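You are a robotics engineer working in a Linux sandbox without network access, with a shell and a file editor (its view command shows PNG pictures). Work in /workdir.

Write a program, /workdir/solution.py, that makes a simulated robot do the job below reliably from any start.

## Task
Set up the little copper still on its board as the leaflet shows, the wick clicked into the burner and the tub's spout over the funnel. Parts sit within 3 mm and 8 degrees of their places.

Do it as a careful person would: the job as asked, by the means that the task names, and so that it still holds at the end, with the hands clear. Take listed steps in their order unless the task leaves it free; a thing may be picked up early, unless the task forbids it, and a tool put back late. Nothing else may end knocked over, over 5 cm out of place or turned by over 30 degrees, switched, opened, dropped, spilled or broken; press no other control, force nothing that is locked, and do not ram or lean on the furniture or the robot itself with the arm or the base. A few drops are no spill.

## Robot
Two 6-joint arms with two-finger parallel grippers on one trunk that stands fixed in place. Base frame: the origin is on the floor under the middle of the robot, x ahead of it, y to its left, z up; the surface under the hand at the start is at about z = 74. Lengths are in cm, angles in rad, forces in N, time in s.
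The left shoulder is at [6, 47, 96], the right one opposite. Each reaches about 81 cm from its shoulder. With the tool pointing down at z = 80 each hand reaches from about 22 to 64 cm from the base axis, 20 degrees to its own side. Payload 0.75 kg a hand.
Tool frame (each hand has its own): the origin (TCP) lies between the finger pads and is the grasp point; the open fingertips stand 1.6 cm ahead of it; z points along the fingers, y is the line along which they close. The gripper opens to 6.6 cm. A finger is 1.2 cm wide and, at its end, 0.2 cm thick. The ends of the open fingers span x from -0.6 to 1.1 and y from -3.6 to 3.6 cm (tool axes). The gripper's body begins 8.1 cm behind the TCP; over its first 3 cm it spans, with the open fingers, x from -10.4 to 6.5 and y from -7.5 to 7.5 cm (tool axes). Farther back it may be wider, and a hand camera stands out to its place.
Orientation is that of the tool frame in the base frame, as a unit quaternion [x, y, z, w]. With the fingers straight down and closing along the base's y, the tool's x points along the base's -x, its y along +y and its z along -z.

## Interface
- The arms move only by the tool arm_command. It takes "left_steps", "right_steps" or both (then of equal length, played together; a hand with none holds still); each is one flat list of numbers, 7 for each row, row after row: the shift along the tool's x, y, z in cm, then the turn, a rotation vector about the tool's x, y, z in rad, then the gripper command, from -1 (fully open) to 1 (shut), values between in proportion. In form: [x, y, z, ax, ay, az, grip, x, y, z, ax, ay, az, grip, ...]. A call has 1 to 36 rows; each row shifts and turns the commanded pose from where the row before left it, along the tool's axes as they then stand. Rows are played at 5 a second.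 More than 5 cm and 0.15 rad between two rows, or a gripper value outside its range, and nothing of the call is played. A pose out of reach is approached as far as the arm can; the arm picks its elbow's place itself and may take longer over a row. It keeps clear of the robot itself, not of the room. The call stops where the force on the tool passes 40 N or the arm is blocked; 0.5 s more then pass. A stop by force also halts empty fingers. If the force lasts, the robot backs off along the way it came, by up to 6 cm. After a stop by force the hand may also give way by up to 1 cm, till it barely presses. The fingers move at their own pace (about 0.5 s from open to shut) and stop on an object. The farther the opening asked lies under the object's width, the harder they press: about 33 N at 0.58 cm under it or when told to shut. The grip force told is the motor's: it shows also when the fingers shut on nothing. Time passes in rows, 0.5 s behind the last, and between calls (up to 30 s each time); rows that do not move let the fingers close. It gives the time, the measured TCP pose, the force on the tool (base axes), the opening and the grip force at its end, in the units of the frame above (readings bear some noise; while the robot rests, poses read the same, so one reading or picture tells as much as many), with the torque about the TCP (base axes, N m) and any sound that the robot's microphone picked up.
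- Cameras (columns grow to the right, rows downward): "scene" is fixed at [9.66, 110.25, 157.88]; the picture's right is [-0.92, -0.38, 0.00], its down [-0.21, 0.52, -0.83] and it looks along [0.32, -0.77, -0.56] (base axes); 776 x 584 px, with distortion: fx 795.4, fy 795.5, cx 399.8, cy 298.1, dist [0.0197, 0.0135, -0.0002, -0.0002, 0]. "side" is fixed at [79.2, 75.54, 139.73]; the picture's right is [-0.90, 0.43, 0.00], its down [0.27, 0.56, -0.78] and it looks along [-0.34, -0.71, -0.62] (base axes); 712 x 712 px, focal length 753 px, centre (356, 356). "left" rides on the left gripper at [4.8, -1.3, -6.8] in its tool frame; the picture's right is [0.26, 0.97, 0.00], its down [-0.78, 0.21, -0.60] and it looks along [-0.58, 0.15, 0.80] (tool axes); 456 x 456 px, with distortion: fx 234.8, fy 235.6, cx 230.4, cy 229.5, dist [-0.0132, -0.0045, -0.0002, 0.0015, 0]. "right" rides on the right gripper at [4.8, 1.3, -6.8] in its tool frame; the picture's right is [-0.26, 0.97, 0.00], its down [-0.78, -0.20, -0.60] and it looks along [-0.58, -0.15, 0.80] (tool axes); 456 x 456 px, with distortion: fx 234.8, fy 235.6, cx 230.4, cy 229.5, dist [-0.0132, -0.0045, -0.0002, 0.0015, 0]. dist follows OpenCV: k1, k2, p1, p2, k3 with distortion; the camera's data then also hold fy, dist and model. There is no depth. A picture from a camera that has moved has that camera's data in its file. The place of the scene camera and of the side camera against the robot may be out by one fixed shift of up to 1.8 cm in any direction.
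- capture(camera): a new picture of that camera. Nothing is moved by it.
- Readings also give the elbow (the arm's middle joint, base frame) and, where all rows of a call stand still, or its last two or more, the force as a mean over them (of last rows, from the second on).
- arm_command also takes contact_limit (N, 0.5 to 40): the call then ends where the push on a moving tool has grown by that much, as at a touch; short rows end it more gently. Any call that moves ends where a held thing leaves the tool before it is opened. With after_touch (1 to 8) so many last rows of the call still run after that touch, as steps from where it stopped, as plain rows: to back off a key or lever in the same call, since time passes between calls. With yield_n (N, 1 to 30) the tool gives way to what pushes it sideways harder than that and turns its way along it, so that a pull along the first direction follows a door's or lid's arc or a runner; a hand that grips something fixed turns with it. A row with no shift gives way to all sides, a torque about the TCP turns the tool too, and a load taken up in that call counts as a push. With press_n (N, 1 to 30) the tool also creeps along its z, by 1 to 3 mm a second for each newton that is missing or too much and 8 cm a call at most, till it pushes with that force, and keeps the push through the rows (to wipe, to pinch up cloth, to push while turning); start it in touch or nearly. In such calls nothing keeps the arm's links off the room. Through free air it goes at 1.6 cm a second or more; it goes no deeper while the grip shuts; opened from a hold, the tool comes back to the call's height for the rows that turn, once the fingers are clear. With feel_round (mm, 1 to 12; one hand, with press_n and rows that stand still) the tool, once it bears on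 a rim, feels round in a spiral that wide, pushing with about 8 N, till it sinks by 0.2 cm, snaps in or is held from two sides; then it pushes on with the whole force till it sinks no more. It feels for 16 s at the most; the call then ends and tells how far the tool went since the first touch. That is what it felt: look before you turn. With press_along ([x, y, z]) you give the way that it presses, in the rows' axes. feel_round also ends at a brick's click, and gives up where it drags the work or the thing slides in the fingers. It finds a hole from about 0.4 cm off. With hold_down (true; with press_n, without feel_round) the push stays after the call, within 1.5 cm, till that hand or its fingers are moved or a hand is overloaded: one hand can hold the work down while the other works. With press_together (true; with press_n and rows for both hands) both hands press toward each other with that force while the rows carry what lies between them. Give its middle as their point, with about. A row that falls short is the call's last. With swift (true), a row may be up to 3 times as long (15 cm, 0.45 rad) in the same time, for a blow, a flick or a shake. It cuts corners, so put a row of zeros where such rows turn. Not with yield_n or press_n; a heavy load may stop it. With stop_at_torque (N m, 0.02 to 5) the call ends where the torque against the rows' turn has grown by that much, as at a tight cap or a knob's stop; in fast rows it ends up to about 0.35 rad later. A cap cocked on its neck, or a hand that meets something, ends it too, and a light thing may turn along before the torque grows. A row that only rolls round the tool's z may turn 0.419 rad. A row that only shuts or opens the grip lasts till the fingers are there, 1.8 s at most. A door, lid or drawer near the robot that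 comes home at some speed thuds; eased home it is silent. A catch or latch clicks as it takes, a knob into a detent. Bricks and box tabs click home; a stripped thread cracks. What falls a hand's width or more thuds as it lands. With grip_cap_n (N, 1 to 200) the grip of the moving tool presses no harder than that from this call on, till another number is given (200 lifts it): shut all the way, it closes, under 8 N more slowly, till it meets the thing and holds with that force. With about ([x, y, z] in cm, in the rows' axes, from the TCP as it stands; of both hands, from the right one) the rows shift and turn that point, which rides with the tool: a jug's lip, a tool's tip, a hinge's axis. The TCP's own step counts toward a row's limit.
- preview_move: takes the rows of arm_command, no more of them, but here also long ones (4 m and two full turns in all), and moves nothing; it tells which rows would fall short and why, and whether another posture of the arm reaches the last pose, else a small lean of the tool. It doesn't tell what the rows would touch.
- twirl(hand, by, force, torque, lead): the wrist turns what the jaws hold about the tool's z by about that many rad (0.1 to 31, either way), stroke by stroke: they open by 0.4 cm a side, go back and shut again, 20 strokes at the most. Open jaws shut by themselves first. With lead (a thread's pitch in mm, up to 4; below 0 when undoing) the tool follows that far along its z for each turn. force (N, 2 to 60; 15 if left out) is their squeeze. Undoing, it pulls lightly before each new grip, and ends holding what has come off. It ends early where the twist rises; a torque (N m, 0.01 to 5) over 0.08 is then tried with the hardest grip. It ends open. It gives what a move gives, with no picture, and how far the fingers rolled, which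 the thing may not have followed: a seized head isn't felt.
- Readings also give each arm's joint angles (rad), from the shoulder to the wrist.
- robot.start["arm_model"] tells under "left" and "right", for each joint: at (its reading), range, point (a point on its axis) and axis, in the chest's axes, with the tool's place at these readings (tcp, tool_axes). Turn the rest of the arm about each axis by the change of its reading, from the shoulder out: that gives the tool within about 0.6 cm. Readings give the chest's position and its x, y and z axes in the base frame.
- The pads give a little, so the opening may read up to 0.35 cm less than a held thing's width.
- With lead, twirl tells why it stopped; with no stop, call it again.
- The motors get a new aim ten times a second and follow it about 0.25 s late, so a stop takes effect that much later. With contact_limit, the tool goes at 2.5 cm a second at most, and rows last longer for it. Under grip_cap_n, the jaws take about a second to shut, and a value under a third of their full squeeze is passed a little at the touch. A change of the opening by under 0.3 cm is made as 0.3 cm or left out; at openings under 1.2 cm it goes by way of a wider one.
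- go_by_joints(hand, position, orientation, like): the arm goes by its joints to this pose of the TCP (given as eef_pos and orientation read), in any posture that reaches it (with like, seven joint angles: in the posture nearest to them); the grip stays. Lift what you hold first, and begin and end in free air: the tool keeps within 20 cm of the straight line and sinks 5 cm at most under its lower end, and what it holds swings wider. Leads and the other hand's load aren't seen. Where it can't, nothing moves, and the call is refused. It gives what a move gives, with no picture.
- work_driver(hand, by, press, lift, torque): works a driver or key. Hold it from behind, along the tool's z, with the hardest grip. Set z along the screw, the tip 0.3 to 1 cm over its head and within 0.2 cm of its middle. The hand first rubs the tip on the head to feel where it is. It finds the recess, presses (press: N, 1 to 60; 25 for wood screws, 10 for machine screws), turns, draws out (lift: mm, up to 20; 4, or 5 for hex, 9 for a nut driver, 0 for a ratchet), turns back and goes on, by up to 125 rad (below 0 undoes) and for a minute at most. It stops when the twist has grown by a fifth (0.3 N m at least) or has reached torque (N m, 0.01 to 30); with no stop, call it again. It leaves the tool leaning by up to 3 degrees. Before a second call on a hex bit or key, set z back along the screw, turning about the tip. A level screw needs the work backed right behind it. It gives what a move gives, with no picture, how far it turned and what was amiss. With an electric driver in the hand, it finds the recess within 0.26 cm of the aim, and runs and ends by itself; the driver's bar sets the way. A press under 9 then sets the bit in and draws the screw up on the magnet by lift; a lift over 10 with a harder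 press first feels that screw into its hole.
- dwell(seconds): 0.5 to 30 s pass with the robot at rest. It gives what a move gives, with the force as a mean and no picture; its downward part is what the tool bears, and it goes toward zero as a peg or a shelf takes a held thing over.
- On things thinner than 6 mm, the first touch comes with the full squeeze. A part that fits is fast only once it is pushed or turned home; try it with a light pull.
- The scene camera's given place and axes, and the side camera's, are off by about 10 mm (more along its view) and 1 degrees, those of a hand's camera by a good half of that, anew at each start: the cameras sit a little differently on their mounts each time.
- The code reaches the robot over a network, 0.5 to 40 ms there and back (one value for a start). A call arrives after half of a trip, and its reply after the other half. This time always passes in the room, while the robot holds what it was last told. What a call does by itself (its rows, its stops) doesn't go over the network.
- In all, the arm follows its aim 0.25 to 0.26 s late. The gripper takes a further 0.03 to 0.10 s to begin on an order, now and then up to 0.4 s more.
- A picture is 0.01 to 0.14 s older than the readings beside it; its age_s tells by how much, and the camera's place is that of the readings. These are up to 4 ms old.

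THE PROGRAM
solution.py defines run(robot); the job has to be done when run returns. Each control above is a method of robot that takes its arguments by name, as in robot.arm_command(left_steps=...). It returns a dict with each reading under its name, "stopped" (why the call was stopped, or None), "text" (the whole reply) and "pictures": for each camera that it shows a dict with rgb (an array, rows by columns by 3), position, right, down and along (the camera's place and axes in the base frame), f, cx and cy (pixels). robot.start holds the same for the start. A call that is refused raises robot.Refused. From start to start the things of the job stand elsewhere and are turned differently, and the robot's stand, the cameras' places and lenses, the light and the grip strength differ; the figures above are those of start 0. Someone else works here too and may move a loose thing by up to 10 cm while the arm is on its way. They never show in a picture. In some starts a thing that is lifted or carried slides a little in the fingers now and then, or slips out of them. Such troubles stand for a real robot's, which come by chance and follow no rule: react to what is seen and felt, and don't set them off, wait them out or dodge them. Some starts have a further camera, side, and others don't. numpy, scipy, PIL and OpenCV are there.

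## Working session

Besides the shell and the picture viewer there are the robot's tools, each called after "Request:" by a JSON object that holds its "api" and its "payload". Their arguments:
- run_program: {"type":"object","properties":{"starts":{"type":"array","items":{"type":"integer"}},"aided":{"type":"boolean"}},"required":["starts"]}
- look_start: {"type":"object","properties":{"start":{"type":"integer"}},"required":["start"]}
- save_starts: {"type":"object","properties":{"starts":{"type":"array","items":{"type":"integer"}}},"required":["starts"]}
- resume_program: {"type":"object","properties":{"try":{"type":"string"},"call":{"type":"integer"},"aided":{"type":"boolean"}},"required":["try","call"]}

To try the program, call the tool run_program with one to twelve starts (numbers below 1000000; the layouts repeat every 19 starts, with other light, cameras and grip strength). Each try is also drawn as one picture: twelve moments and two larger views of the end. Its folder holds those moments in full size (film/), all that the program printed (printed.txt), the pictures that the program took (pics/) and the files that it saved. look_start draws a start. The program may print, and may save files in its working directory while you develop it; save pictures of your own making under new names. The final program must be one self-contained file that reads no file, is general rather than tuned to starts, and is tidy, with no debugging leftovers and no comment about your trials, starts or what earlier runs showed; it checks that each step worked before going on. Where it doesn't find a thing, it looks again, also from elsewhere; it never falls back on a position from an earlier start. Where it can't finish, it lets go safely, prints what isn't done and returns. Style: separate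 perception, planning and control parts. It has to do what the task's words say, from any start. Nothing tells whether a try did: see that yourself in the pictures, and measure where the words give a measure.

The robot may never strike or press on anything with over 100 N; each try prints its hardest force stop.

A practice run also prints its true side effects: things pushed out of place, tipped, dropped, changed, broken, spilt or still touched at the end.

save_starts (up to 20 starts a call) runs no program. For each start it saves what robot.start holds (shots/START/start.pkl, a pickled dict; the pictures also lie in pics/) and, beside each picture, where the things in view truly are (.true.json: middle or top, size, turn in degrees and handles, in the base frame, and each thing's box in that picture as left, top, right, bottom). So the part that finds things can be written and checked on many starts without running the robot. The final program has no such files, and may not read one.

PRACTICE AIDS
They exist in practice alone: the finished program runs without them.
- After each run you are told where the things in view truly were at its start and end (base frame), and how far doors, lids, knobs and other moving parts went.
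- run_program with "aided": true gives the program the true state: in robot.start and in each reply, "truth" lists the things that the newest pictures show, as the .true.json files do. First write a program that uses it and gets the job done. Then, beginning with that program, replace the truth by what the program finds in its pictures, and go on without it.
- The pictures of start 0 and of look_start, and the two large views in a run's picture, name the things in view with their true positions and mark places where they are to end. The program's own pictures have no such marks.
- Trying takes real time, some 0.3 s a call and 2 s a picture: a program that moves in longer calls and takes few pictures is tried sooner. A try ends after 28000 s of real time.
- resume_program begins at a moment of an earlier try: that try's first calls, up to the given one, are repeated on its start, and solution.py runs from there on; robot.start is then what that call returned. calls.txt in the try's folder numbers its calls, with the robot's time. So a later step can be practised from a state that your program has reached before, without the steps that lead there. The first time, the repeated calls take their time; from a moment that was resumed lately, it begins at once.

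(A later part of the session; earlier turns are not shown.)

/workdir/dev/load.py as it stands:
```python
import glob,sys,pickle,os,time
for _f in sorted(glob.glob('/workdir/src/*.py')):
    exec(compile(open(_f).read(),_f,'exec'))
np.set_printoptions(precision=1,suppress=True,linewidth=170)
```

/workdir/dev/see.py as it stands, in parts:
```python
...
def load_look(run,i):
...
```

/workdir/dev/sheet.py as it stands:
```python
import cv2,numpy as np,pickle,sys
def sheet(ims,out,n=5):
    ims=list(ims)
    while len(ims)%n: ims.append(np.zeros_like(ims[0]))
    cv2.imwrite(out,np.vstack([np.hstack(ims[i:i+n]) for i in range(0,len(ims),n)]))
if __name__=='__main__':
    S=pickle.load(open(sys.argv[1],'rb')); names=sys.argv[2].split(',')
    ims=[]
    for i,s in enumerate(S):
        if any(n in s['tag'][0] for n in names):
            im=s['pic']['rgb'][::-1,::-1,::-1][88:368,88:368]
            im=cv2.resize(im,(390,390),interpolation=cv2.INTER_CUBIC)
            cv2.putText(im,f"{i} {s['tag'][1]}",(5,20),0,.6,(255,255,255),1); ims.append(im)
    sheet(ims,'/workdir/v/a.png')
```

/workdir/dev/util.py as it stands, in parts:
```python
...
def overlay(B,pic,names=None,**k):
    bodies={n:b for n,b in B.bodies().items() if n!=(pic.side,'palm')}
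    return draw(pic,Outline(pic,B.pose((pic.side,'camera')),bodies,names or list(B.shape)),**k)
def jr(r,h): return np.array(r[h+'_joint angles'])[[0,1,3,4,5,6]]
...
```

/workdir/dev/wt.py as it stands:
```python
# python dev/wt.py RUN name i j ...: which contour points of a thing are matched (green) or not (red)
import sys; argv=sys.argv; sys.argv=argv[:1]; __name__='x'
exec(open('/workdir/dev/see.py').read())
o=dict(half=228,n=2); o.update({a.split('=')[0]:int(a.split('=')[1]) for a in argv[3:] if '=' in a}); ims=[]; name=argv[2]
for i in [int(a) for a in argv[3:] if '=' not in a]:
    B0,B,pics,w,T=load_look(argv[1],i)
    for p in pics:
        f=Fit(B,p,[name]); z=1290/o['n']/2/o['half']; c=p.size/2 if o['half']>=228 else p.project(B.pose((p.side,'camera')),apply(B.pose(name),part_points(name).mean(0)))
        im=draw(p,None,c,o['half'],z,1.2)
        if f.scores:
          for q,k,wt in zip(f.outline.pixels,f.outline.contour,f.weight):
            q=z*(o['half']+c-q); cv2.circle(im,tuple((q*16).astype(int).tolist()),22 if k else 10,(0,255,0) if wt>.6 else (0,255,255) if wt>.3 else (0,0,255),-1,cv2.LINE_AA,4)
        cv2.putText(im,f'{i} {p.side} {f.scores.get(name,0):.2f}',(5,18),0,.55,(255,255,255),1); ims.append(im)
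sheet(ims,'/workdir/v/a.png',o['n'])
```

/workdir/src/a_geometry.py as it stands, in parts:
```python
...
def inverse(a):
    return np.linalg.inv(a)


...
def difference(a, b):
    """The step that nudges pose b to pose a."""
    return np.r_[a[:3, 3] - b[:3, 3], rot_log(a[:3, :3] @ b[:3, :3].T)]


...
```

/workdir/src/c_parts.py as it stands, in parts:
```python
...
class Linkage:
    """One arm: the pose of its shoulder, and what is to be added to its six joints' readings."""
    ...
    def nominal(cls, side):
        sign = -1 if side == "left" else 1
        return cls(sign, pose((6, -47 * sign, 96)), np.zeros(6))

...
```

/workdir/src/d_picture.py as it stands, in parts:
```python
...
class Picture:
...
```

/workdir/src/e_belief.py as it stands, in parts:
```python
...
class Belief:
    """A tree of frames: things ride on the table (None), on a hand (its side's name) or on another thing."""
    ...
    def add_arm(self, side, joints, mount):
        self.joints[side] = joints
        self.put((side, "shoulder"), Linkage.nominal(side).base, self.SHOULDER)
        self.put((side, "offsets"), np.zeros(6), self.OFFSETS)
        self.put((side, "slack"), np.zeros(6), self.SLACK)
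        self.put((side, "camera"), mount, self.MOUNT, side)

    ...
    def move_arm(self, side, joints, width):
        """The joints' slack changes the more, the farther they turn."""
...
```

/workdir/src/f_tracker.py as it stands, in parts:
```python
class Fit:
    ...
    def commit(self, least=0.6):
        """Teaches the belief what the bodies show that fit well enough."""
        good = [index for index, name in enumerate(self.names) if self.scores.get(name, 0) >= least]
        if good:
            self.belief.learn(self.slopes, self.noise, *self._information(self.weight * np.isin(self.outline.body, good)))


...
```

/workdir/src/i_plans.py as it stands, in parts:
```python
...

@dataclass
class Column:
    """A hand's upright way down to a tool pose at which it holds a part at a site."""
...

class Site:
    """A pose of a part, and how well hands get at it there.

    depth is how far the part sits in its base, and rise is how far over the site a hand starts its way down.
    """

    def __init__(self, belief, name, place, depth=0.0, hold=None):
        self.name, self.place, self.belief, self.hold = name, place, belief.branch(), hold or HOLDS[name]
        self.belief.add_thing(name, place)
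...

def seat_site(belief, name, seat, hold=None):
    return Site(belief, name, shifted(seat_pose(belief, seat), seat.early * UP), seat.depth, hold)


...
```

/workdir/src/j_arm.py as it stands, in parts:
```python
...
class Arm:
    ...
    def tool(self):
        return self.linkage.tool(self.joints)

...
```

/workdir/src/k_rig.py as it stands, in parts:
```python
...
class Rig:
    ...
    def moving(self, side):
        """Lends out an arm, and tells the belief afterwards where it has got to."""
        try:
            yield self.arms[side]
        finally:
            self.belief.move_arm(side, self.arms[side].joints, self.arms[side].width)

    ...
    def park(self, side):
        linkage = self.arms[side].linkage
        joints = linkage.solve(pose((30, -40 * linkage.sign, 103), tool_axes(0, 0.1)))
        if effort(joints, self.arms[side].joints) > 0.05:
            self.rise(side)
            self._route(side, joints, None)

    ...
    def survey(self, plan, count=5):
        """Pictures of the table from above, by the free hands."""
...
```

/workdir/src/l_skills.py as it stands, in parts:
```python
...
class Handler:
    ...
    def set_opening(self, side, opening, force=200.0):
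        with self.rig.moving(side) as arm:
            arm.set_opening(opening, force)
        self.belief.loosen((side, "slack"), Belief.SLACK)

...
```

View /workdir/v/a.png

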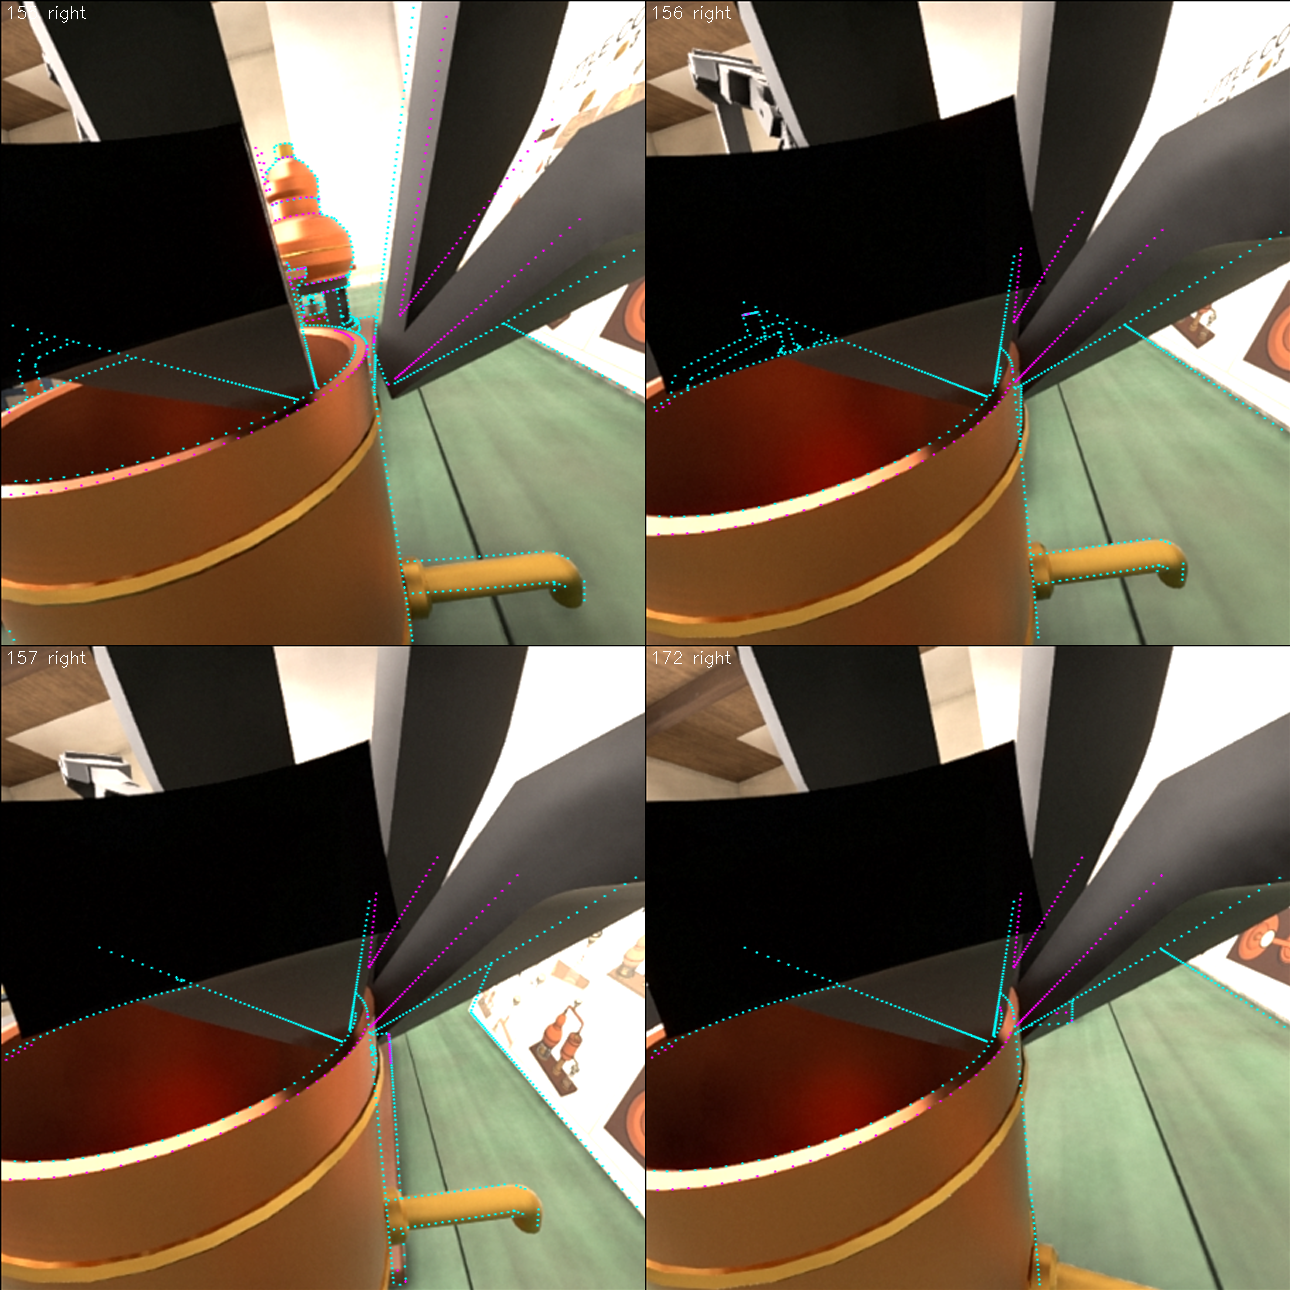

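```bash
cd /workdir && python - <<'E'
import re
s=open('dev/wt.py').read()
s=s.replace("import sys; argv=sys.argv; sys.argv=argv[:1]; __name__='x'\nexec(open('/workdir/dev/see.py').read())","import sys; argv=sys.argv\nexec(open('/workdir/dev/see.py').read().split('if __name__')[0])")
open('dev/wt.py','w').write(s)
s=open('src/i_plans.py').read()
a=s.index('@dataclass\nclass Column'); b=s.index('class Site:'); col=s[a:b]; s=s[:a]+s[b:]
c=s.index('def seat_site'); s=s[:c]+col.replace('"Site"','Site')+s[c:]
open('src/i_plans.py','w').write(s)
E
python dev/wt.py 032_start11 tub 152 155 156 166
```

```text
(no output)
```

View /workdir/v/a.png

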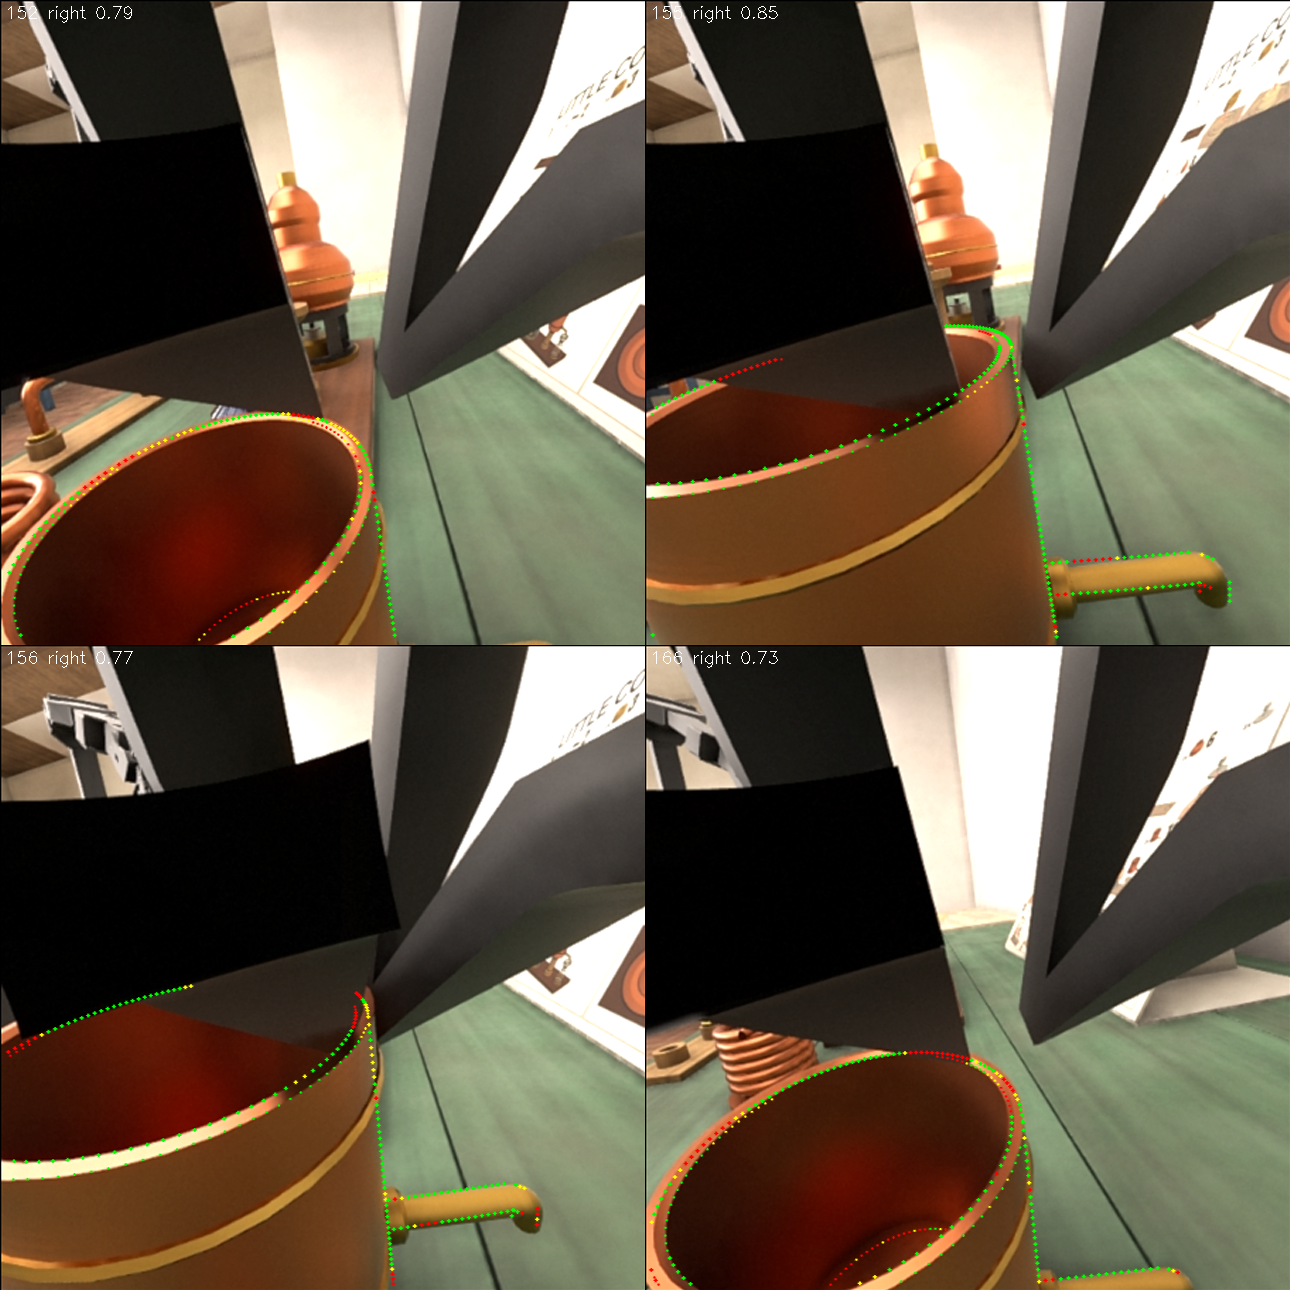

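```bash
cd /workdir && cat > /tmp/f1.py <<'E'
exec(open('/workdir/dev/see.py').read().split('if __name__')[0])
ims=[]
for run,i in (('032_start10',156),('032_start3',200),('032_start10',46),('032_start11',42),('032_start11',150),('032_start3',68)):
    B0,B,pics,w,T=load_look(run,i); p=pics[-1]
    im=overlay(B,p,[(p.side,1),(p.side,-1)],zoom=430/456,gain=2.2,r=12); cv2.putText(im,f'{run} {i} {p.side}',(5,18),0,.55,(255,255,255),1); ims.append(im)
    print(run,p.side,B.value[p.side,'camera'][:3,3].round(2))
sheet(ims,'/workdir/v/a.png',3)
E
python /tmp/f1.py
```

```text
032_start10 right [ 4.1  1.4 -6.5]
032_start3 right [ 4.7  0.8 -5.7]
032_start10 left [ 4.2 -1.1 -6.4]
032_start11 left [ 4.9 -0.5 -7.2]
032_start11 right [ 3.6  1.6 -5.6]
032_start3 left [ 5.1 -1.  -6.5]
```

View /workdir/v/a.png

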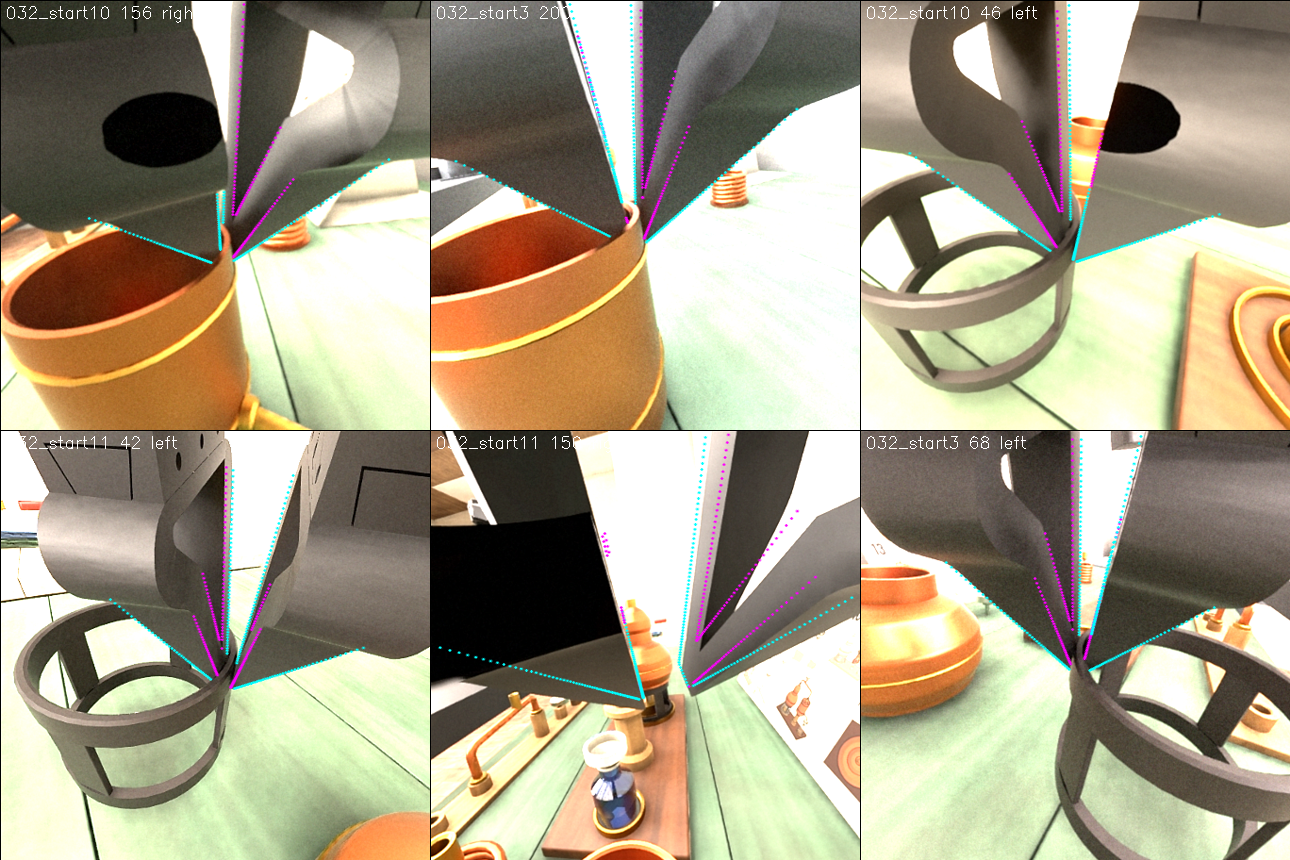

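```bash
cd /workdir && cat dev/all.sh; cat > dev/cal1.py <<'E'
exec(open('/workdir/dev/util.py').read())
np.set_printoptions(precision=2,suppress=True,linewidth=200)
for k in range(19):
    D=pickle.load(open(f'/workdir/runs/016_start{k}/survey.pkl','rb')); st=D['start']; B=Belief(); M={}
    for h in SIDES:
        M[h]=inverse(Linkage.nominal(h).tool(jr(st,h)))@Picture(h,st['pictures'][h]).told; B.add_arm(h,jr(st,h),M[h]); B.move_arm(h,jr(st,h),6.6)
    out={h:[] for h in SIDES}
    for s in D['shots']:
        h=s['side']; P=Picture(h,s['pic']); B.move_arm(h,s['joints'][h],s['width'][h]); f=Fit(B,P,[(h,1),(h,-1)])
        out[h].append('%.0f:%s'%(s['width'][h],'/'.join('%.0f'%(100*v) for v in f.scores.values())))
        if len(f.scores)==2 and min(f.scores.values())>.85: f.commit()
    for h in SIDES: print(k,h[0],(B.value[h,'camera']-M[h])[:3,3],(difference(B.value[h,'camera'],M[h])[3:]/DEG).round(1),' '.join(out[h]))
E
python dev/cal1.py
```

```text
export OMP_NUM_THREADS=1; (python $1 ${2:-99} 0 1 2 3 4 5 6 7 8 9 > /tmp/a.txt 2>&1 &  python $1 ${2:-99} 10 11 12 13 14 15 16 17 18 > /tmp/b.txt 2>&1; wait); cat /tmp/a.txt /tmp/b.txtTraceback (most recent call last):
  File "/workdir/dev/cal1.py", line 4, in <module>
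    D=pickle.load(open(f'/workdir/runs/016_start{k}/survey.pkl','rb')); st=D['start']; B=Belief(); M={}
                  ~~~~^^^^^^^^^^^^^^^^^^^^^^^^^^^^^^^^^^^^^^^^^^^^^^^
FileNotFoundError: [Errno 2] No such file or directory: '/workdir/runs/016_start0/survey.pkl'
```

```bash
cd /workdir && ls runs/*/survey.pkl; ls shots | head -40; head -20 runs/033_start11/calls.txt | cut -c1-200; ls runs/033_start11/pics | head -30; du -sh runs; df -h /workdir | tail -1
```

```text
runs/016_start19/survey.pkl
runs/016_start20/survey.pkl
runs/016_start21/survey.pkl
runs/016_start22/survey.pkl
runs/016_start23/survey.pkl
runs/016_start24/survey.pkl
runs/016_start25/survey.pkl
runs/016_start26/survey.pkl
runs/016_start27/survey.pkl
runs/016_start28/survey.pkl
0
1
10
11
12
13
14
15
16
17
18
2
3
4
5
6
7
8
9
1 0.8 s go_by_joints
2 1.5 s go_by_joints
3 4.5 s arm_command
4 7.2 s arm_command
5 7.2 s capture
6 9.2 s arm_command
7 9.2 s capture
8 11.0 s arm_command
9 11.0 s capture
10 14.9 s arm_command
11 14.9 s capture
12 18.5 s arm_command
13 18.5 s capture
14 21.7 s arm_command
15 22.7 s arm_command
16 22.7 s capture
17 24.1 s arm_command
18 24.1 s capture
19 27.0 s arm_command
20 27.1 s capture
000_left.json
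000_left.png
000_right.json
000_right.png
000_scene.json
000_scene.png
000_side.json
000_side.png
006_left.json
006_left.png
008_left.json
008_left.png
010_left.json
010_left.png
013_left.json
013_left.png
015_left.json
015_left.png
019_right.json
019_right.png
021_right.json
021_right.png
024_right.json
024_right.png
026_right.json
026_right.png
029_right.json
029_right.png
032_right.json
032_right.png
5.5G	runs
/dev/vda        252G  7.3G   74G   9% /
```

Request:
{"api": "save_starts", "payload": {"starts": [100,101,102,103,104,105,106,107,108,109,110,111,112,113,114,115,116,117,118,119]}}

```text
shots/100: start.pkl, pics/000_scene.true.json, pics/000_right.true.json, pics/000_left.true.json, pics/000_side.true.json
shots/101: start.pkl, pics/000_scene.true.json, pics/000_right.true.json, pics/000_left.true.json, pics/000_side.true.json
shots/102: start.pkl, pics/000_scene.true.json, pics/000_right.true.json, pics/000_left.true.json, pics/000_side.true.json
shots/103: start.pkl, pics/000_scene.true.json, pics/000_right.true.json, pics/000_left.true.json, pics/000_side.true.json
shots/104: start.pkl, pics/000_scene.true.json, pics/000_right.true.json, pics/000_left.true.json, pics/000_side.true.json
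shots/105: start.pkl, pics/000_scene.true.json, pics/000_right.true.json, pics/000_left.true.json, pics/000_side.true.json
shots/106: start.pkl, pics/000_scene.true.json, pics/000_right.true.json, pics/000_left.true.json, pics/000_side.true.json
shots/107: start.pkl, pics/000_scene.true.json, pics/000_right.true.json, pics/000_left.true.json, pics/000_side.true.json
shots/108: start.pkl, pics/000_scene.true.json, pics/000_right.true.json, pics/000_left.true.json, pics/000_side.true.json
shots/109: start.pkl, pics/000_scene.true.json, pics/000_right.true.json, pics/000_left.true.json, pics/000_side.true.json
shots/110: start.pkl, pics/000_scene.true.json, pics/000_right.true.json, pics/000_left.true.json, pics/000_side.true.json
shots/111: start.pkl, pics/000_scene.true.json, pics/000_right.true.json, pics/000_left.true.json, pics/000_side.true.json
shots/112: start.pkl, pics/000_scene.true.json, pics/000_right.true.json, pics/000_left.true.json, pics/000_side.true.json
shots/113: start.pkl, pics/000_scene.true.json, pics/000_right.true.json, pics/000_left.true.json, pics/000_side.true.json
shots/114: start.pkl, pics/000_scene.true.json, pics/000_right.true.json, pics/000_left.true.json, pics/000_side.true.json
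shots/115: start.pkl, pics/000_scene.true.json, pics/000_right.true.json, pics/000_left.true.json, pics/000_side.true.json
shots/116: start.pkl, pics/000_scene.true.json, pics/000_right.true.json, pics/000_left.true.json, pics/000_side.true.json
shots/117: start.pkl, pics/000_scene.true.json, pics/000_right.true.json, pics/000_left.true.json, pics/000_side.true.json
shots/118: start.pkl, pics/000_scene.true.json, pics/000_right.true.json, pics/000_left.true.json, pics/000_side.true.json
shots/119: start.pkl, pics/000_scene.true.json, pics/000_right.true.json, pics/000_left.true.json, pics/000_side.true.json
```

Request:
{"api": "save_starts", "payload": {"starts": [120,121,122,123,124,125,126,127,128,129,130,131,132,133,134,135,136,137,138,139]}}

```text
shots/120: start.pkl, pics/000_scene.true.json, pics/000_right.true.json, pics/000_left.true.json, pics/000_side.true.json
shots/121: start.pkl, pics/000_scene.true.json, pics/000_right.true.json, pics/000_left.true.json, pics/000_side.true.json
shots/122: start.pkl, pics/000_scene.true.json, pics/000_right.true.json, pics/000_left.true.json, pics/000_side.true.json
shots/123: start.pkl, pics/000_scene.true.json, pics/000_right.true.json, pics/000_left.true.json, pics/000_side.true.json
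shots/124: start.pkl, pics/000_scene.true.json, pics/000_right.true.json, pics/000_left.true.json, pics/000_side.true.json
shots/125: start.pkl, pics/000_scene.true.json, pics/000_right.true.json, pics/000_left.true.json, pics/000_side.true.json
shots/126: start.pkl, pics/000_scene.true.json, pics/000_right.true.json, pics/000_left.true.json, pics/000_side.true.json
shots/127: start.pkl, pics/000_scene.true.json, pics/000_right.true.json, pics/000_left.true.json, pics/000_side.true.json
shots/128: start.pkl, pics/000_scene.true.json, pics/000_right.true.json, pics/000_left.true.json, pics/000_side.true.json
shots/129: start.pkl, pics/000_scene.true.json, pics/000_right.true.json, pics/000_left.true.json, pics/000_side.true.json
shots/130: start.pkl, pics/000_scene.true.json, pics/000_right.true.json, pics/000_left.true.json, pics/000_side.true.json
shots/131: start.pkl, pics/000_scene.true.json, pics/000_right.true.json, pics/000_left.true.json, pics/000_side.true.json
shots/132: start.pkl, pics/000_scene.true.json, pics/000_right.true.json, pics/000_left.true.json, pics/000_side.true.json
shots/133: start.pkl, pics/000_scene.true.json, pics/000_right.true.json, pics/000_left.true.json, pics/000_side.true.json
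shots/134: start.pkl, pics/000_scene.true.json, pics/000_right.true.json, pics/000_left.true.json, pics/000_side.true.json
shots/135: start.pkl, pics/000_scene.true.json, pics/000_right.true.json, pics/000_left.true.json, pics/000_side.true.json
shots/136: start.pkl, pics/000_scene.true.json, pics/000_right.true.json, pics/000_left.true.json, pics/000_side.true.json
shots/137: start.pkl, pics/000_scene.true.json, pics/000_right.true.json, pics/000_left.true.json, pics/000_side.true.json
shots/138: start.pkl, pics/000_scene.true.json, pics/000_right.true.json, pics/000_left.true.json, pics/000_side.true.json
shots/139: start.pkl, pics/000_scene.true.json, pics/000_right.true.json, pics/000_left.true.json, pics/000_side.true.json
```

```bash
cd /workdir && cat > dev/cal2.py <<'E'
exec(open('/workdir/dev/util.py').read())
np.set_printoptions(precision=2,suppress=True,linewidth=200)
res=[]
for k in list(range(19))+list(range(100,140)):
    st=pickle.load(open(f'/workdir/shots/{k}/start.pkl','rb')); B=Belief(); M={}
    for h in SIDES:
        M[h]=inverse(Linkage.nominal(h).tool(jr(st,h)))@Picture(h,st['pictures'][h]).told; B.add_arm(h,jr(st,h),M[h]); B.move_arm(h,jr(st,h),st[h+'_gripper_width'])
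    for h in SIDES:
        P=Picture(h,st['pictures'][h]); f=Fit(B,P,[(h,1),(h,-1)]); sc=list(f.scores.values()); f.commit(.3)
        res.append((min(sc),k,h,np.array(sc),B.value[h,'camera'][:3,3]-M[h][:3,3],M[h][:3,3],P.focal[0],P.size))
res.sort(key=lambda r:r[0])
for r in res[:25]: print(*r[1:])
d=np.array([r[4] for r in res]); print(d.std(0),np.sort(np.linalg.norm(d,axis=1))[-10:])
for r in sorted(res,key=lambda r:-(r[4]@[-.7,0,.7]))[:10]: print(*r[1:])
print(set(tuple(r[7]) for r in res), min(r[6] for r in res), max(r[6] for r in res))
E
python dev/cal2.py
```

```text
127 right [0.13 0.97] [-0.91 -0.56  1.13] [ 4.78  1.22 -6.81] 234.8 [456 456]
8 right [0.23 0.96] [-0.72 -1.38  0.42] [ 4.77  1.33 -6.75] 234.8 [456 456]
11 right [0.74 0.27] [-1.93  0.42  0.66] [ 4.83  1.23 -6.74] 234.8 [456 456]
112 left [0.71 0.34] [-1.36  0.4   0.76] [ 4.7  -1.33 -6.69] 234.8 [456 456]
137 left [0.43 0.75] [-1.34  0.07 -0.31] [ 4.74 -1.33 -6.66] 234.8 [456 456]
1 right [0.67 0.52] [ 0.4  -0.01  0.66] [ 4.69  1.27 -6.75] 234.8 [456 456]
133 right [0.93 0.54] [-0.91  0.05 -0.24] [ 4.85  1.23 -6.77] 234.8 [456 456]
122 left [0.96 0.56] [-0.99  0.69  0.61] [ 4.83 -1.26 -6.71] 234.8 [456 456]
102 left [0.91 0.89] [-0.07 -1.12 -0.5 ] [ 4.8  -1.21 -6.71] 234.8 [456 456]
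13 left [0.91 0.98] [ 0.26  0.51 -0.69] [ 4.74 -1.2  -6.74] 234.8 [456 456]
127 left [0.93 0.97] [-0.36 -0.49 -0.28] [ 4.67 -1.28 -6.68] 234.8 [456 456]
113 right [0.93 0.93] [0.1  0.19 0.53] [ 4.79  1.25 -6.71] 234.8 [456 456]
114 left [0.93 0.98] [-0.53  0.26 -0.97] [ 4.92 -1.27 -6.6 ] 234.8 [456 456]
15 left [0.93 0.99] [-0.18  0.24 -0.03] [ 4.73 -1.25 -6.77] 234.8 [456 456]
4 right [0.95 0.93] [ 0.21 -0.36 -0.92] [ 4.76  1.34 -6.8 ] 234.8 [456 456]
105 left [0.93 0.99] [-0.15  0.36 -0.48] [ 4.78 -1.32 -6.71] 234.8 [456 456]
115 right [0.94 0.93] [-0.35 -0.2   0.13] [ 4.79  1.2  -6.79] 234.8 [456 456]
125 left [0.94 0.97] [-0.79 -0.34 -0.24] [ 4.71 -1.31 -6.75] 234.8 [456 456]
113 left [0.97 0.94] [-0.63  0.25  0.21] [ 4.78 -1.34 -6.71] 234.8 [456 456]
8 left [0.99 0.94] [0.03 0.46 1.08] [ 4.77 -1.32 -6.71] 234.8 [456 456]
7 left [0.94 0.99] [-0.03 -0.34 -0.02] [ 4.67 -1.28 -6.69] 234.8 [456 456]
10 left [0.94 0.97] [-0.6   0.16  0.28] [ 4.8  -1.23 -6.69] 234.8 [456 456]
134 left [0.96 0.94] [-0.02 -0.31 -0.4 ] [ 4.69 -1.32 -6.68] 234.8 [456 456]
15 right [0.95 0.96] [-0.09  0.35 -0.27] [ 4.73  1.16 -6.75] 234.8 [456 456]
136 left [0.98 0.95] [ 0.07 -0.08 -0.45] [ 4.69 -1.35 -6.71] 234.8 [456 456]
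[0.5  0.39 0.54] [1.3  1.35 1.36 1.38 1.46 1.52 1.55 1.61 1.61 2.08]
11 right [0.74 0.27] [-1.93  0.42  0.66] [ 4.83  1.23 -6.74] 234.8 [456 456]
112 left [0.71 0.34] [-1.36  0.4   0.76] [ 4.7  -1.33 -6.69] 234.8 [456 456]
127 right [0.13 0.97] [-0.91 -0.56  1.13] [ 4.78  1.22 -6.81] 234.8 [456 456]
128 right [0.98 0.98] [-0.44  0.13  1.38] [ 4.71  1.19 -6.75] 234.8 [456 456]
116 right [0.99 0.99] [-0.69 -0.19  1.08] [ 4.74  1.2  -6.78] 234.8 [456 456]
122 left [0.96 0.56] [-0.99  0.69  0.61] [ 4.83 -1.26 -6.71] 234.8 [456 456]
116 left [0.95 0.98] [-0.67 -0.03  0.89] [ 4.7  -1.25 -6.72] 234.8 [456 456]
117 right [0.98 0.99] [-0.77 -0.35  0.76] [ 4.73  1.23 -6.75] 234.8 [456 456]
110 left [0.98 0.97] [-0.89  0.28  0.63] [ 4.68 -1.31 -6.73] 234.8 [456 456]
6 right [0.98 0.97] [-0.71 -0.04  0.78] [ 4.7   1.28 -6.78] 234.8 [456 456]
{(np.int64(456), np.int64(456))} 234.8 234.8
```

```bash
cd /workdir && cat > solution.py <<'E'
exec(open('/workdir/dev/harness.py').read())
G['light']=True
def run(robot):
    rig=Rig(robot); out=[]
    for side in SIDES:
        rig.park(side)
        for w in (6.6,5,3.5,2,1.0,0.3):
            with rig.moving(side) as arm: arm.set_opening(w)
            d=robot.capture(camera=side)['pictures'][side]
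            out.append((side,arm.joints,arm.width,d))
    pickle.dump((rig.mounts,{s:a.joints for s,a in rig.arms.items()},out),open('fingers.pkl','wb'))
E
```

```text
(no output)
```

Request:
{"api": "run_program", "payload": {"starts": [127,8,11,112,137,122]}}

```text
start 127: the program ran to its end; ended at 20 s after 28 calls; force stops 0; side effects: none; picture: runs/036_start127/film.png
truly, at the start (base frame, cm): still board middle [49.7, 5.9, 75.5], turned -93.0 degrees; spirit burner middle [35.0, 39.4, 75.3], turned -124.0 degrees; iron trivet middle [45.0, 31.8, 77.1], turned -13.0 degrees; copper boiler middle [58.0, 29.3, 78.4], turned -5.0 degrees; mash sieve middle [60.0, 38.9, 75.6], turned -95.0 degrees; copper helmet middle [68.3, 45.2, 77.3], turned 96.0 degrees; oak pillar middle [62.1, -33.0, 78.3], turned 90.0 degrees; cooling tub middle [58.3, -18.9, 77.9], turned -5.0 degrees; copper coil middle [36.1, -33.9, 78.2], turned -142.0 degrees; swan neck pipe middle [33.5, 7.0, 79.5], turned -91.0 degrees; dial thermometer middle [66.8, 12.3, 75.7], turned 166.0 degrees; blue flask middle [39.5, -21.7, 76.8], turned -1.0 degrees; small funnel middle [47.0, -36.0, 75.5], turned -65.0 degrees; wick plug middle [35.7, 31.6, 75.0], turned -95.0 degrees; pipe holder middle [33.6, 10.0, 76.5], turned -91.0 degrees
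truly, at the end (base frame, cm): still board middle [49.7, 5.9, 75.5], turned -93.0 degrees; spirit burner middle [35.0, 39.4, 75.3], turned -124.0 degrees; iron trivet middle [45.0, 31.8, 77.1], turned -13.0 degrees; copper boiler middle [58.0, 29.3, 78.4], turned -5.0 degrees; mash sieve middle [60.0, 38.9, 75.6], turned -95.0 degrees; copper helmet middle [68.3, 45.2, 77.3], turned 96.0 degrees; oak pillar middle [62.1, -33.0, 78.3], turned 90.0 degrees; cooling tub middle [58.3, -18.9, 77.9], turned -5.0 degrees; copper coil middle [36.1, -33.9, 78.2], turned -142.0 degrees; swan neck pipe middle [33.5, 7.0, 79.5], turned -91.0 degrees; dial thermometer middle [66.8, 12.3, 75.7], turned 166.0 degrees; blue flask middle [39.5, -21.7, 76.8], turned -1.0 degrees; small funnel middle [47.0, -36.0, 75.5], turned -65.0 degrees; wick plug middle [35.7, 31.6, 75.0], turned -95.0 degrees; pipe holder middle [33.6, 10.0, 76.5], turned -91.0 degrees

start 8: the program ran to its end; ended at 20 s after 28 calls; force stops 0; side effects: none; picture: runs/036_start8/film.png
truly, at the start (base frame, cm): still board middle [44.8, 2.6, 75.5], turned -89.0 degrees; spirit burner middle [29.1, 44.2, 75.3], turned 96.0 degrees; iron trivet middle [36.3, 30.1, 77.1], turned -164.0 degrees; copper boiler middle [52.3, 27.3, 78.4], turned -87.0 degrees; mash sieve middle [41.2, 56.8, 75.6], turned -174.0 degrees; copper helmet middle [54.6, 40.4, 77.3], turned 9.0 degrees; oak pillar middle [41.9, -23.8, 78.3], turned -32.0 degrees; cooling tub middle [57.5, -8.0, 77.9], turned -87.0 degrees; copper coil middle [48.6, -40.4, 78.2], turned 103.0 degrees; swan neck pipe middle [33.6, 0.2, 79.5], turned -89.0 degrees; dial thermometer middle [45.4, 46.5, 75.7], turned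 18.0 degrees; blue flask middle [60.0, -25.5, 76.8], turned -42.0 degrees; small funnel middle [41.7, -31.6, 75.5], turned -136.0 degrees; wick plug middle [31.6, 19.6, 75.9], turned 134.0 degrees; pipe holder middle [33.5, 3.3, 76.5], turned -89.0 degrees; leaflet middle [75.5, 6.9, 87.3], turned -92.0 degrees
truly, at the end (base frame, cm): still board middle [44.8, 2.6, 75.5], turned -89.0 degrees; spirit burner middle [29.1, 44.2, 75.3], turned 96.0 degrees; iron trivet middle [36.3, 30.1, 77.1], turned -164.0 degrees; copper boiler middle [52.3, 27.3, 78.4], turned -87.0 degrees; mash sieve middle [41.2, 56.8, 75.6], turned -174.0 degrees; copper helmet middle [54.6, 40.4, 77.3], turned 9.0 degrees; oak pillar middle [41.9, -23.8, 78.3], turned -32.0 degrees; cooling tub middle [57.5, -8.0, 77.9], turned -87.0 degrees; copper coil middle [48.6, -40.4, 78.2], turned 103.0 degrees; swan neck pipe middle [33.6, 0.2, 79.5], turned -89.0 degrees; dial thermometer middle [45.4, 46.5, 75.7], turned 18.0 degrees; blue flask middle [60.0, -25.5, 76.8], turned -42.0 degrees; small funnel middle [41.7, -31.6, 75.5], turned -136.0 degrees; wick plug middle [31.6, 19.6, 75.9], turned 134.0 degrees

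start 11: the program ran to its end; ended at 19 s after 28 calls; force stops 0; side effects: none; picture: runs/036_start11/film.png
truly, at the start (base frame, cm): still board middle [48.8, 11.5, 75.5], turned -92.0 degrees; spirit burner middle [40.0, 64.8, 75.3], turned -32.0 degrees; iron trivet middle [44.9, 51.7, 77.1], turned 173.0 degrees; copper boiler middle [48.1, 36.8, 78.4], turned -97.0 degrees; mash sieve middle [62.8, 37.0, 75.6], turned -137.0 degrees; copper helmet middle [62.0, 14.0, 77.3], turned 40.0 degrees; oak pillar middle [61.2, -24.9, 78.3], turned 24.0 degrees; cooling tub middle [54.2, -10.6, 77.9], turned 9.0 degrees; copper coil middle [40.1, -8.5, 78.2], turned -91.0 degrees; swan neck pipe middle [29.4, 9.8, 79.5], turned -96.0 degrees; dial thermometer middle [29.9, 23.5, 76.5], turned -69.0 degrees; blue flask middle [36.1, -16.9, 76.8], turned 116.0 degrees; small funnel middle [35.6, -31.9, 75.5], turned -109.0 degrees; wick plug middle [36.7, 29.9, 75.0], turned 101.0 degrees; pipe holder middle [29.7, 12.9, 76.5], turned -96.0 degrees
truly, at the end (base frame, cm): still board middle [48.8, 11.5, 75.5], turned -92.0 degrees; spirit burner middle [40.0, 64.8, 75.3], turned -32.0 degrees; iron trivet middle [44.9, 51.7, 77.1], turned 173.0 degrees; copper boiler middle [48.1, 36.8, 78.4], turned -97.0 degrees; mash sieve middle [62.8, 37.0, 75.6], turned -137.0 degrees; copper helmet middle [62.0, 14.0, 77.3], turned 40.0 degrees; oak pillar middle [61.2, -24.9, 78.3], turned 24.0 degrees; cooling tub middle [54.2, -10.6, 77.9], turned 9.0 degrees; copper coil middle [40.1, -8.5, 78.2], turned -91.0 degrees; swan neck pipe middle [29.4, 9.8, 79.5], turned -96.0 degrees; dial thermometer middle [29.9, 23.5, 76.5], turned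 -69.0 degrees; blue flask middle [36.1, -16.9, 76.8], turned 116.0 degrees; small funnel middle [35.6, -31.9, 75.5], turned -109.0 degrees; wick plug middle [36.7, 29.9, 75.0], turned 101.0 degrees; pipe holder middle [29.7, 12.9, 76.5], turned -96.0 degrees

start 112: the program ran to its end; ended at 19 s after 28 calls; force stops 0; side effects: none; picture: runs/036_start112/film.png
truly, at the start (base frame, cm): still board middle [48.5, 9.4, 75.5], turned -91.0 degrees; spirit burner middle [29.1, 46.4, 75.3], turned -27.0 degrees; iron trivet middle [35.7, 34.2, 77.1], turned -169.0 degrees; copper boiler middle [53.6, 35.5, 78.4], turned 0.0 degrees; mash sieve middle [61.6, 23.7, 75.6], turned -14.0 degrees; copper helmet middle [52.7, 55.1, 77.3], turned -131.0 degrees; oak pillar middle [59.0, -12.2, 78.3], turned 93.0 degrees; cooling tub middle [59.7, -31.9, 77.9], turned 124.0 degrees; copper coil middle [45.4, -26.3, 78.2], turned -151.0 degrees; swan neck pipe middle [30.9, 6.3, 79.5], turned -92.0 degrees; dial thermometer middle [36.2, 23.2, 75.7], turned -13.0 degrees; blue flask middle [28.5, -18.6, 76.8], turned -121.0 degrees; small funnel middle [34.0, -38.9, 75.5], turned -162.0 degrees; wick plug middle [62.3, 9.8, 75.0], turned 62.0 degrees; pipe holder middle [31.0, 9.3, 76.5], turned -92.0 degrees
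truly, at the end (base frame, cm): still board middle [48.5, 9.4, 75.5], turned -91.0 degrees; spirit burner middle [29.1, 46.4, 75.3], turned -27.0 degrees; iron trivet middle [35.7, 34.2, 77.1], turned -169.0 degrees; copper boiler middle [53.6, 35.5, 78.4], turned 0.0 degrees; mash sieve middle [61.6, 23.7, 75.6], turned -14.0 degrees; copper helmet middle [52.7, 55.1, 77.3], turned -131.0 degrees; oak pillar middle [59.0, -12.2, 78.3], turned 93.0 degrees; cooling tub middle [59.7, -31.9, 77.9], turned 124.0 degrees; copper coil middle [45.4, -26.3, 78.2], turned -151.0 degrees; swan neck pipe middle [30.9, 6.3, 79.5], turned -92.0 degrees; dial thermometer middle [36.2, 23.2, 75.7], turned -13.0 degrees; blue flask middle [28.5, -18.6, 76.8], turned -121.0 degrees; small funnel middle [34.0, -38.9, 75.5], turned -162.0 degrees; wick plug middle [62.3, 9.8, 75.0], turned 62.0 degrees; pipe holder middle [31.0, 9.3, 76.5], turned -92.0 degrees

start 137: the program ran to its end; ended at 18 s after 28 calls; force stops 0; side effects: none; picture: runs/036_start137/film.png
truly, at the start (base frame, cm): still board middle [52.6, 3.0, 75.5], turned -97.0 degrees; spirit burner middle [43.6, 51.6, 75.3], turned -84.0 degrees; iron trivet middle [43.2, 29.3, 77.1], turned -138.0 degrees; copper boiler middle [59.9, 41.0, 78.4], turned -91.0 degrees; mash sieve middle [34.8, 45.5, 75.6], turned -82.0 degrees; copper helmet middle [54.9, 53.7, 77.3], turned -59.0 degrees; oak pillar middle [55.8, -33.7, 78.3], turned -1.0 degrees; cooling tub middle [33.1, -27.0, 77.9], turned -58.0 degrees; copper coil middle [44.8, -19.2, 78.2], turned -87.0 degrees; swan neck pipe middle [28.6, 0.3, 79.5], turned -90.0 degrees; dial thermometer middle [53.1, 31.7, 75.7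], turned 8.0 degrees; blue flask middle [49.0, -37.2, 76.8], turned -2.0 degrees; small funnel middle [36.3, 14.6, 75.5], turned -117.0 degrees; wick plug middle [30.3, 30.3, 75.0], turned -38.0 degrees; pipe holder middle [28.6, 3.4, 76.5], turned -90.0 degrees
truly, at the end (base frame, cm): still board middle [52.6, 3.0, 75.5], turned -97.0 degrees; spirit burner middle [43.6, 51.6, 75.3], turned -84.0 degrees; iron trivet middle [43.2, 29.3, 77.1], turned -138.0 degrees; copper boiler middle [59.9, 41.0, 78.4], turned -91.0 degrees; mash sieve middle [34.8, 45.5, 75.6], turned -82.0 degrees; copper helmet middle [54.9, 53.7, 77.3], turned -59.0 degrees; oak pillar middle [55.8, -33.7, 78.3], turned -1.0 degrees; cooling tub middle [33.1, -27.0, 77.9], turned -58.0 degrees; copper coil middle [44.8, -19.2, 78.2], turned -87.0 degrees; swan neck pipe middle [28.6, 0.3, 79.5], turned -90.0 degrees; dial thermometer middle [53.1, 31.7, 75.7], turned 8.0 degrees; blue flask middle [49.0, -37.2, 76.8], turned -2.0 degrees; small funnel middle [36.3, 14.6, 75.5], turned -117.0 degrees; wick plug middle [30.3, 30.3, 75.0], turned -38.0 degrees

start 122: the program ran to its end; ended at 19 s after 28 calls; force stops 0; side effects: none; picture: runs/036_start122/film.png
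truly, at the start (base frame, cm): still board middle [44.8, 2.5, 75.5], turned -89.0 degrees; spirit burner middle [29.1, 44.2, 75.3], turned 96.0 degrees; iron trivet middle [36.3, 30.1, 77.1], turned -164.0 degrees; copper boiler middle [52.3, 27.2, 78.4], turned -87.0 degrees; mash sieve middle [41.2, 56.8, 75.6], turned -174.0 degrees; copper helmet middle [54.6, 40.4, 77.3], turned 9.0 degrees; oak pillar middle [41.9, -23.8, 78.3], turned -32.0 degrees; cooling tub middle [57.5, -8.0, 77.9], turned -87.0 degrees; copper coil middle [48.6, -40.4, 78.2], turned 103.0 degrees; swan neck pipe middle [33.6, 0.2, 79.5], turned -89.0 degrees; dial thermometer middle [45.4, 46.5, 75.7], turned 18.0 degrees; blue flask middle [60.0, -25.5, 76.8], turned -42.0 degrees; small funnel middle [41.7, -31.7, 75.5], turned -136.0 degrees; wick plug middle [31.6, 19.6, 75.9], turned 134.0 degrees; pipe holder middle [33.5, 3.3, 76.5], turned -89.0 degrees
truly, at the end (base frame, cm): still board middle [44.8, 2.5, 75.5], turned -89.0 degrees; spirit burner middle [29.1, 44.2, 75.3], turned 96.0 degrees; iron trivet middle [36.3, 30.1, 77.1], turned -164.0 degrees; copper boiler middle [52.3, 27.2, 78.4], turned -87.0 degrees; mash sieve middle [41.2, 56.8, 75.6], turned -174.0 degrees; copper helmet middle [54.6, 40.4, 77.3], turned 9.0 degrees; oak pillar middle [41.9, -23.8, 78.3], turned -32.0 degrees; cooling tub middle [57.5, -8.0, 77.9], turned -87.0 degrees; copper coil middle [48.6, -40.4, 78.2], turned 103.0 degrees; swan neck pipe middle [33.6, 0.2, 79.5], turned -89.0 degrees; dial thermometer middle [45.4, 46.5, 75.7], turned 18.0 degrees; blue flask middle [60.0, -25.5, 76.8], turned -42.0 degrees; small funnel middle [41.7, -31.7, 75.5], turned -136.0 degrees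; wick plug middle [31.6, 19.6, 75.9], turned 134.0 degrees
```

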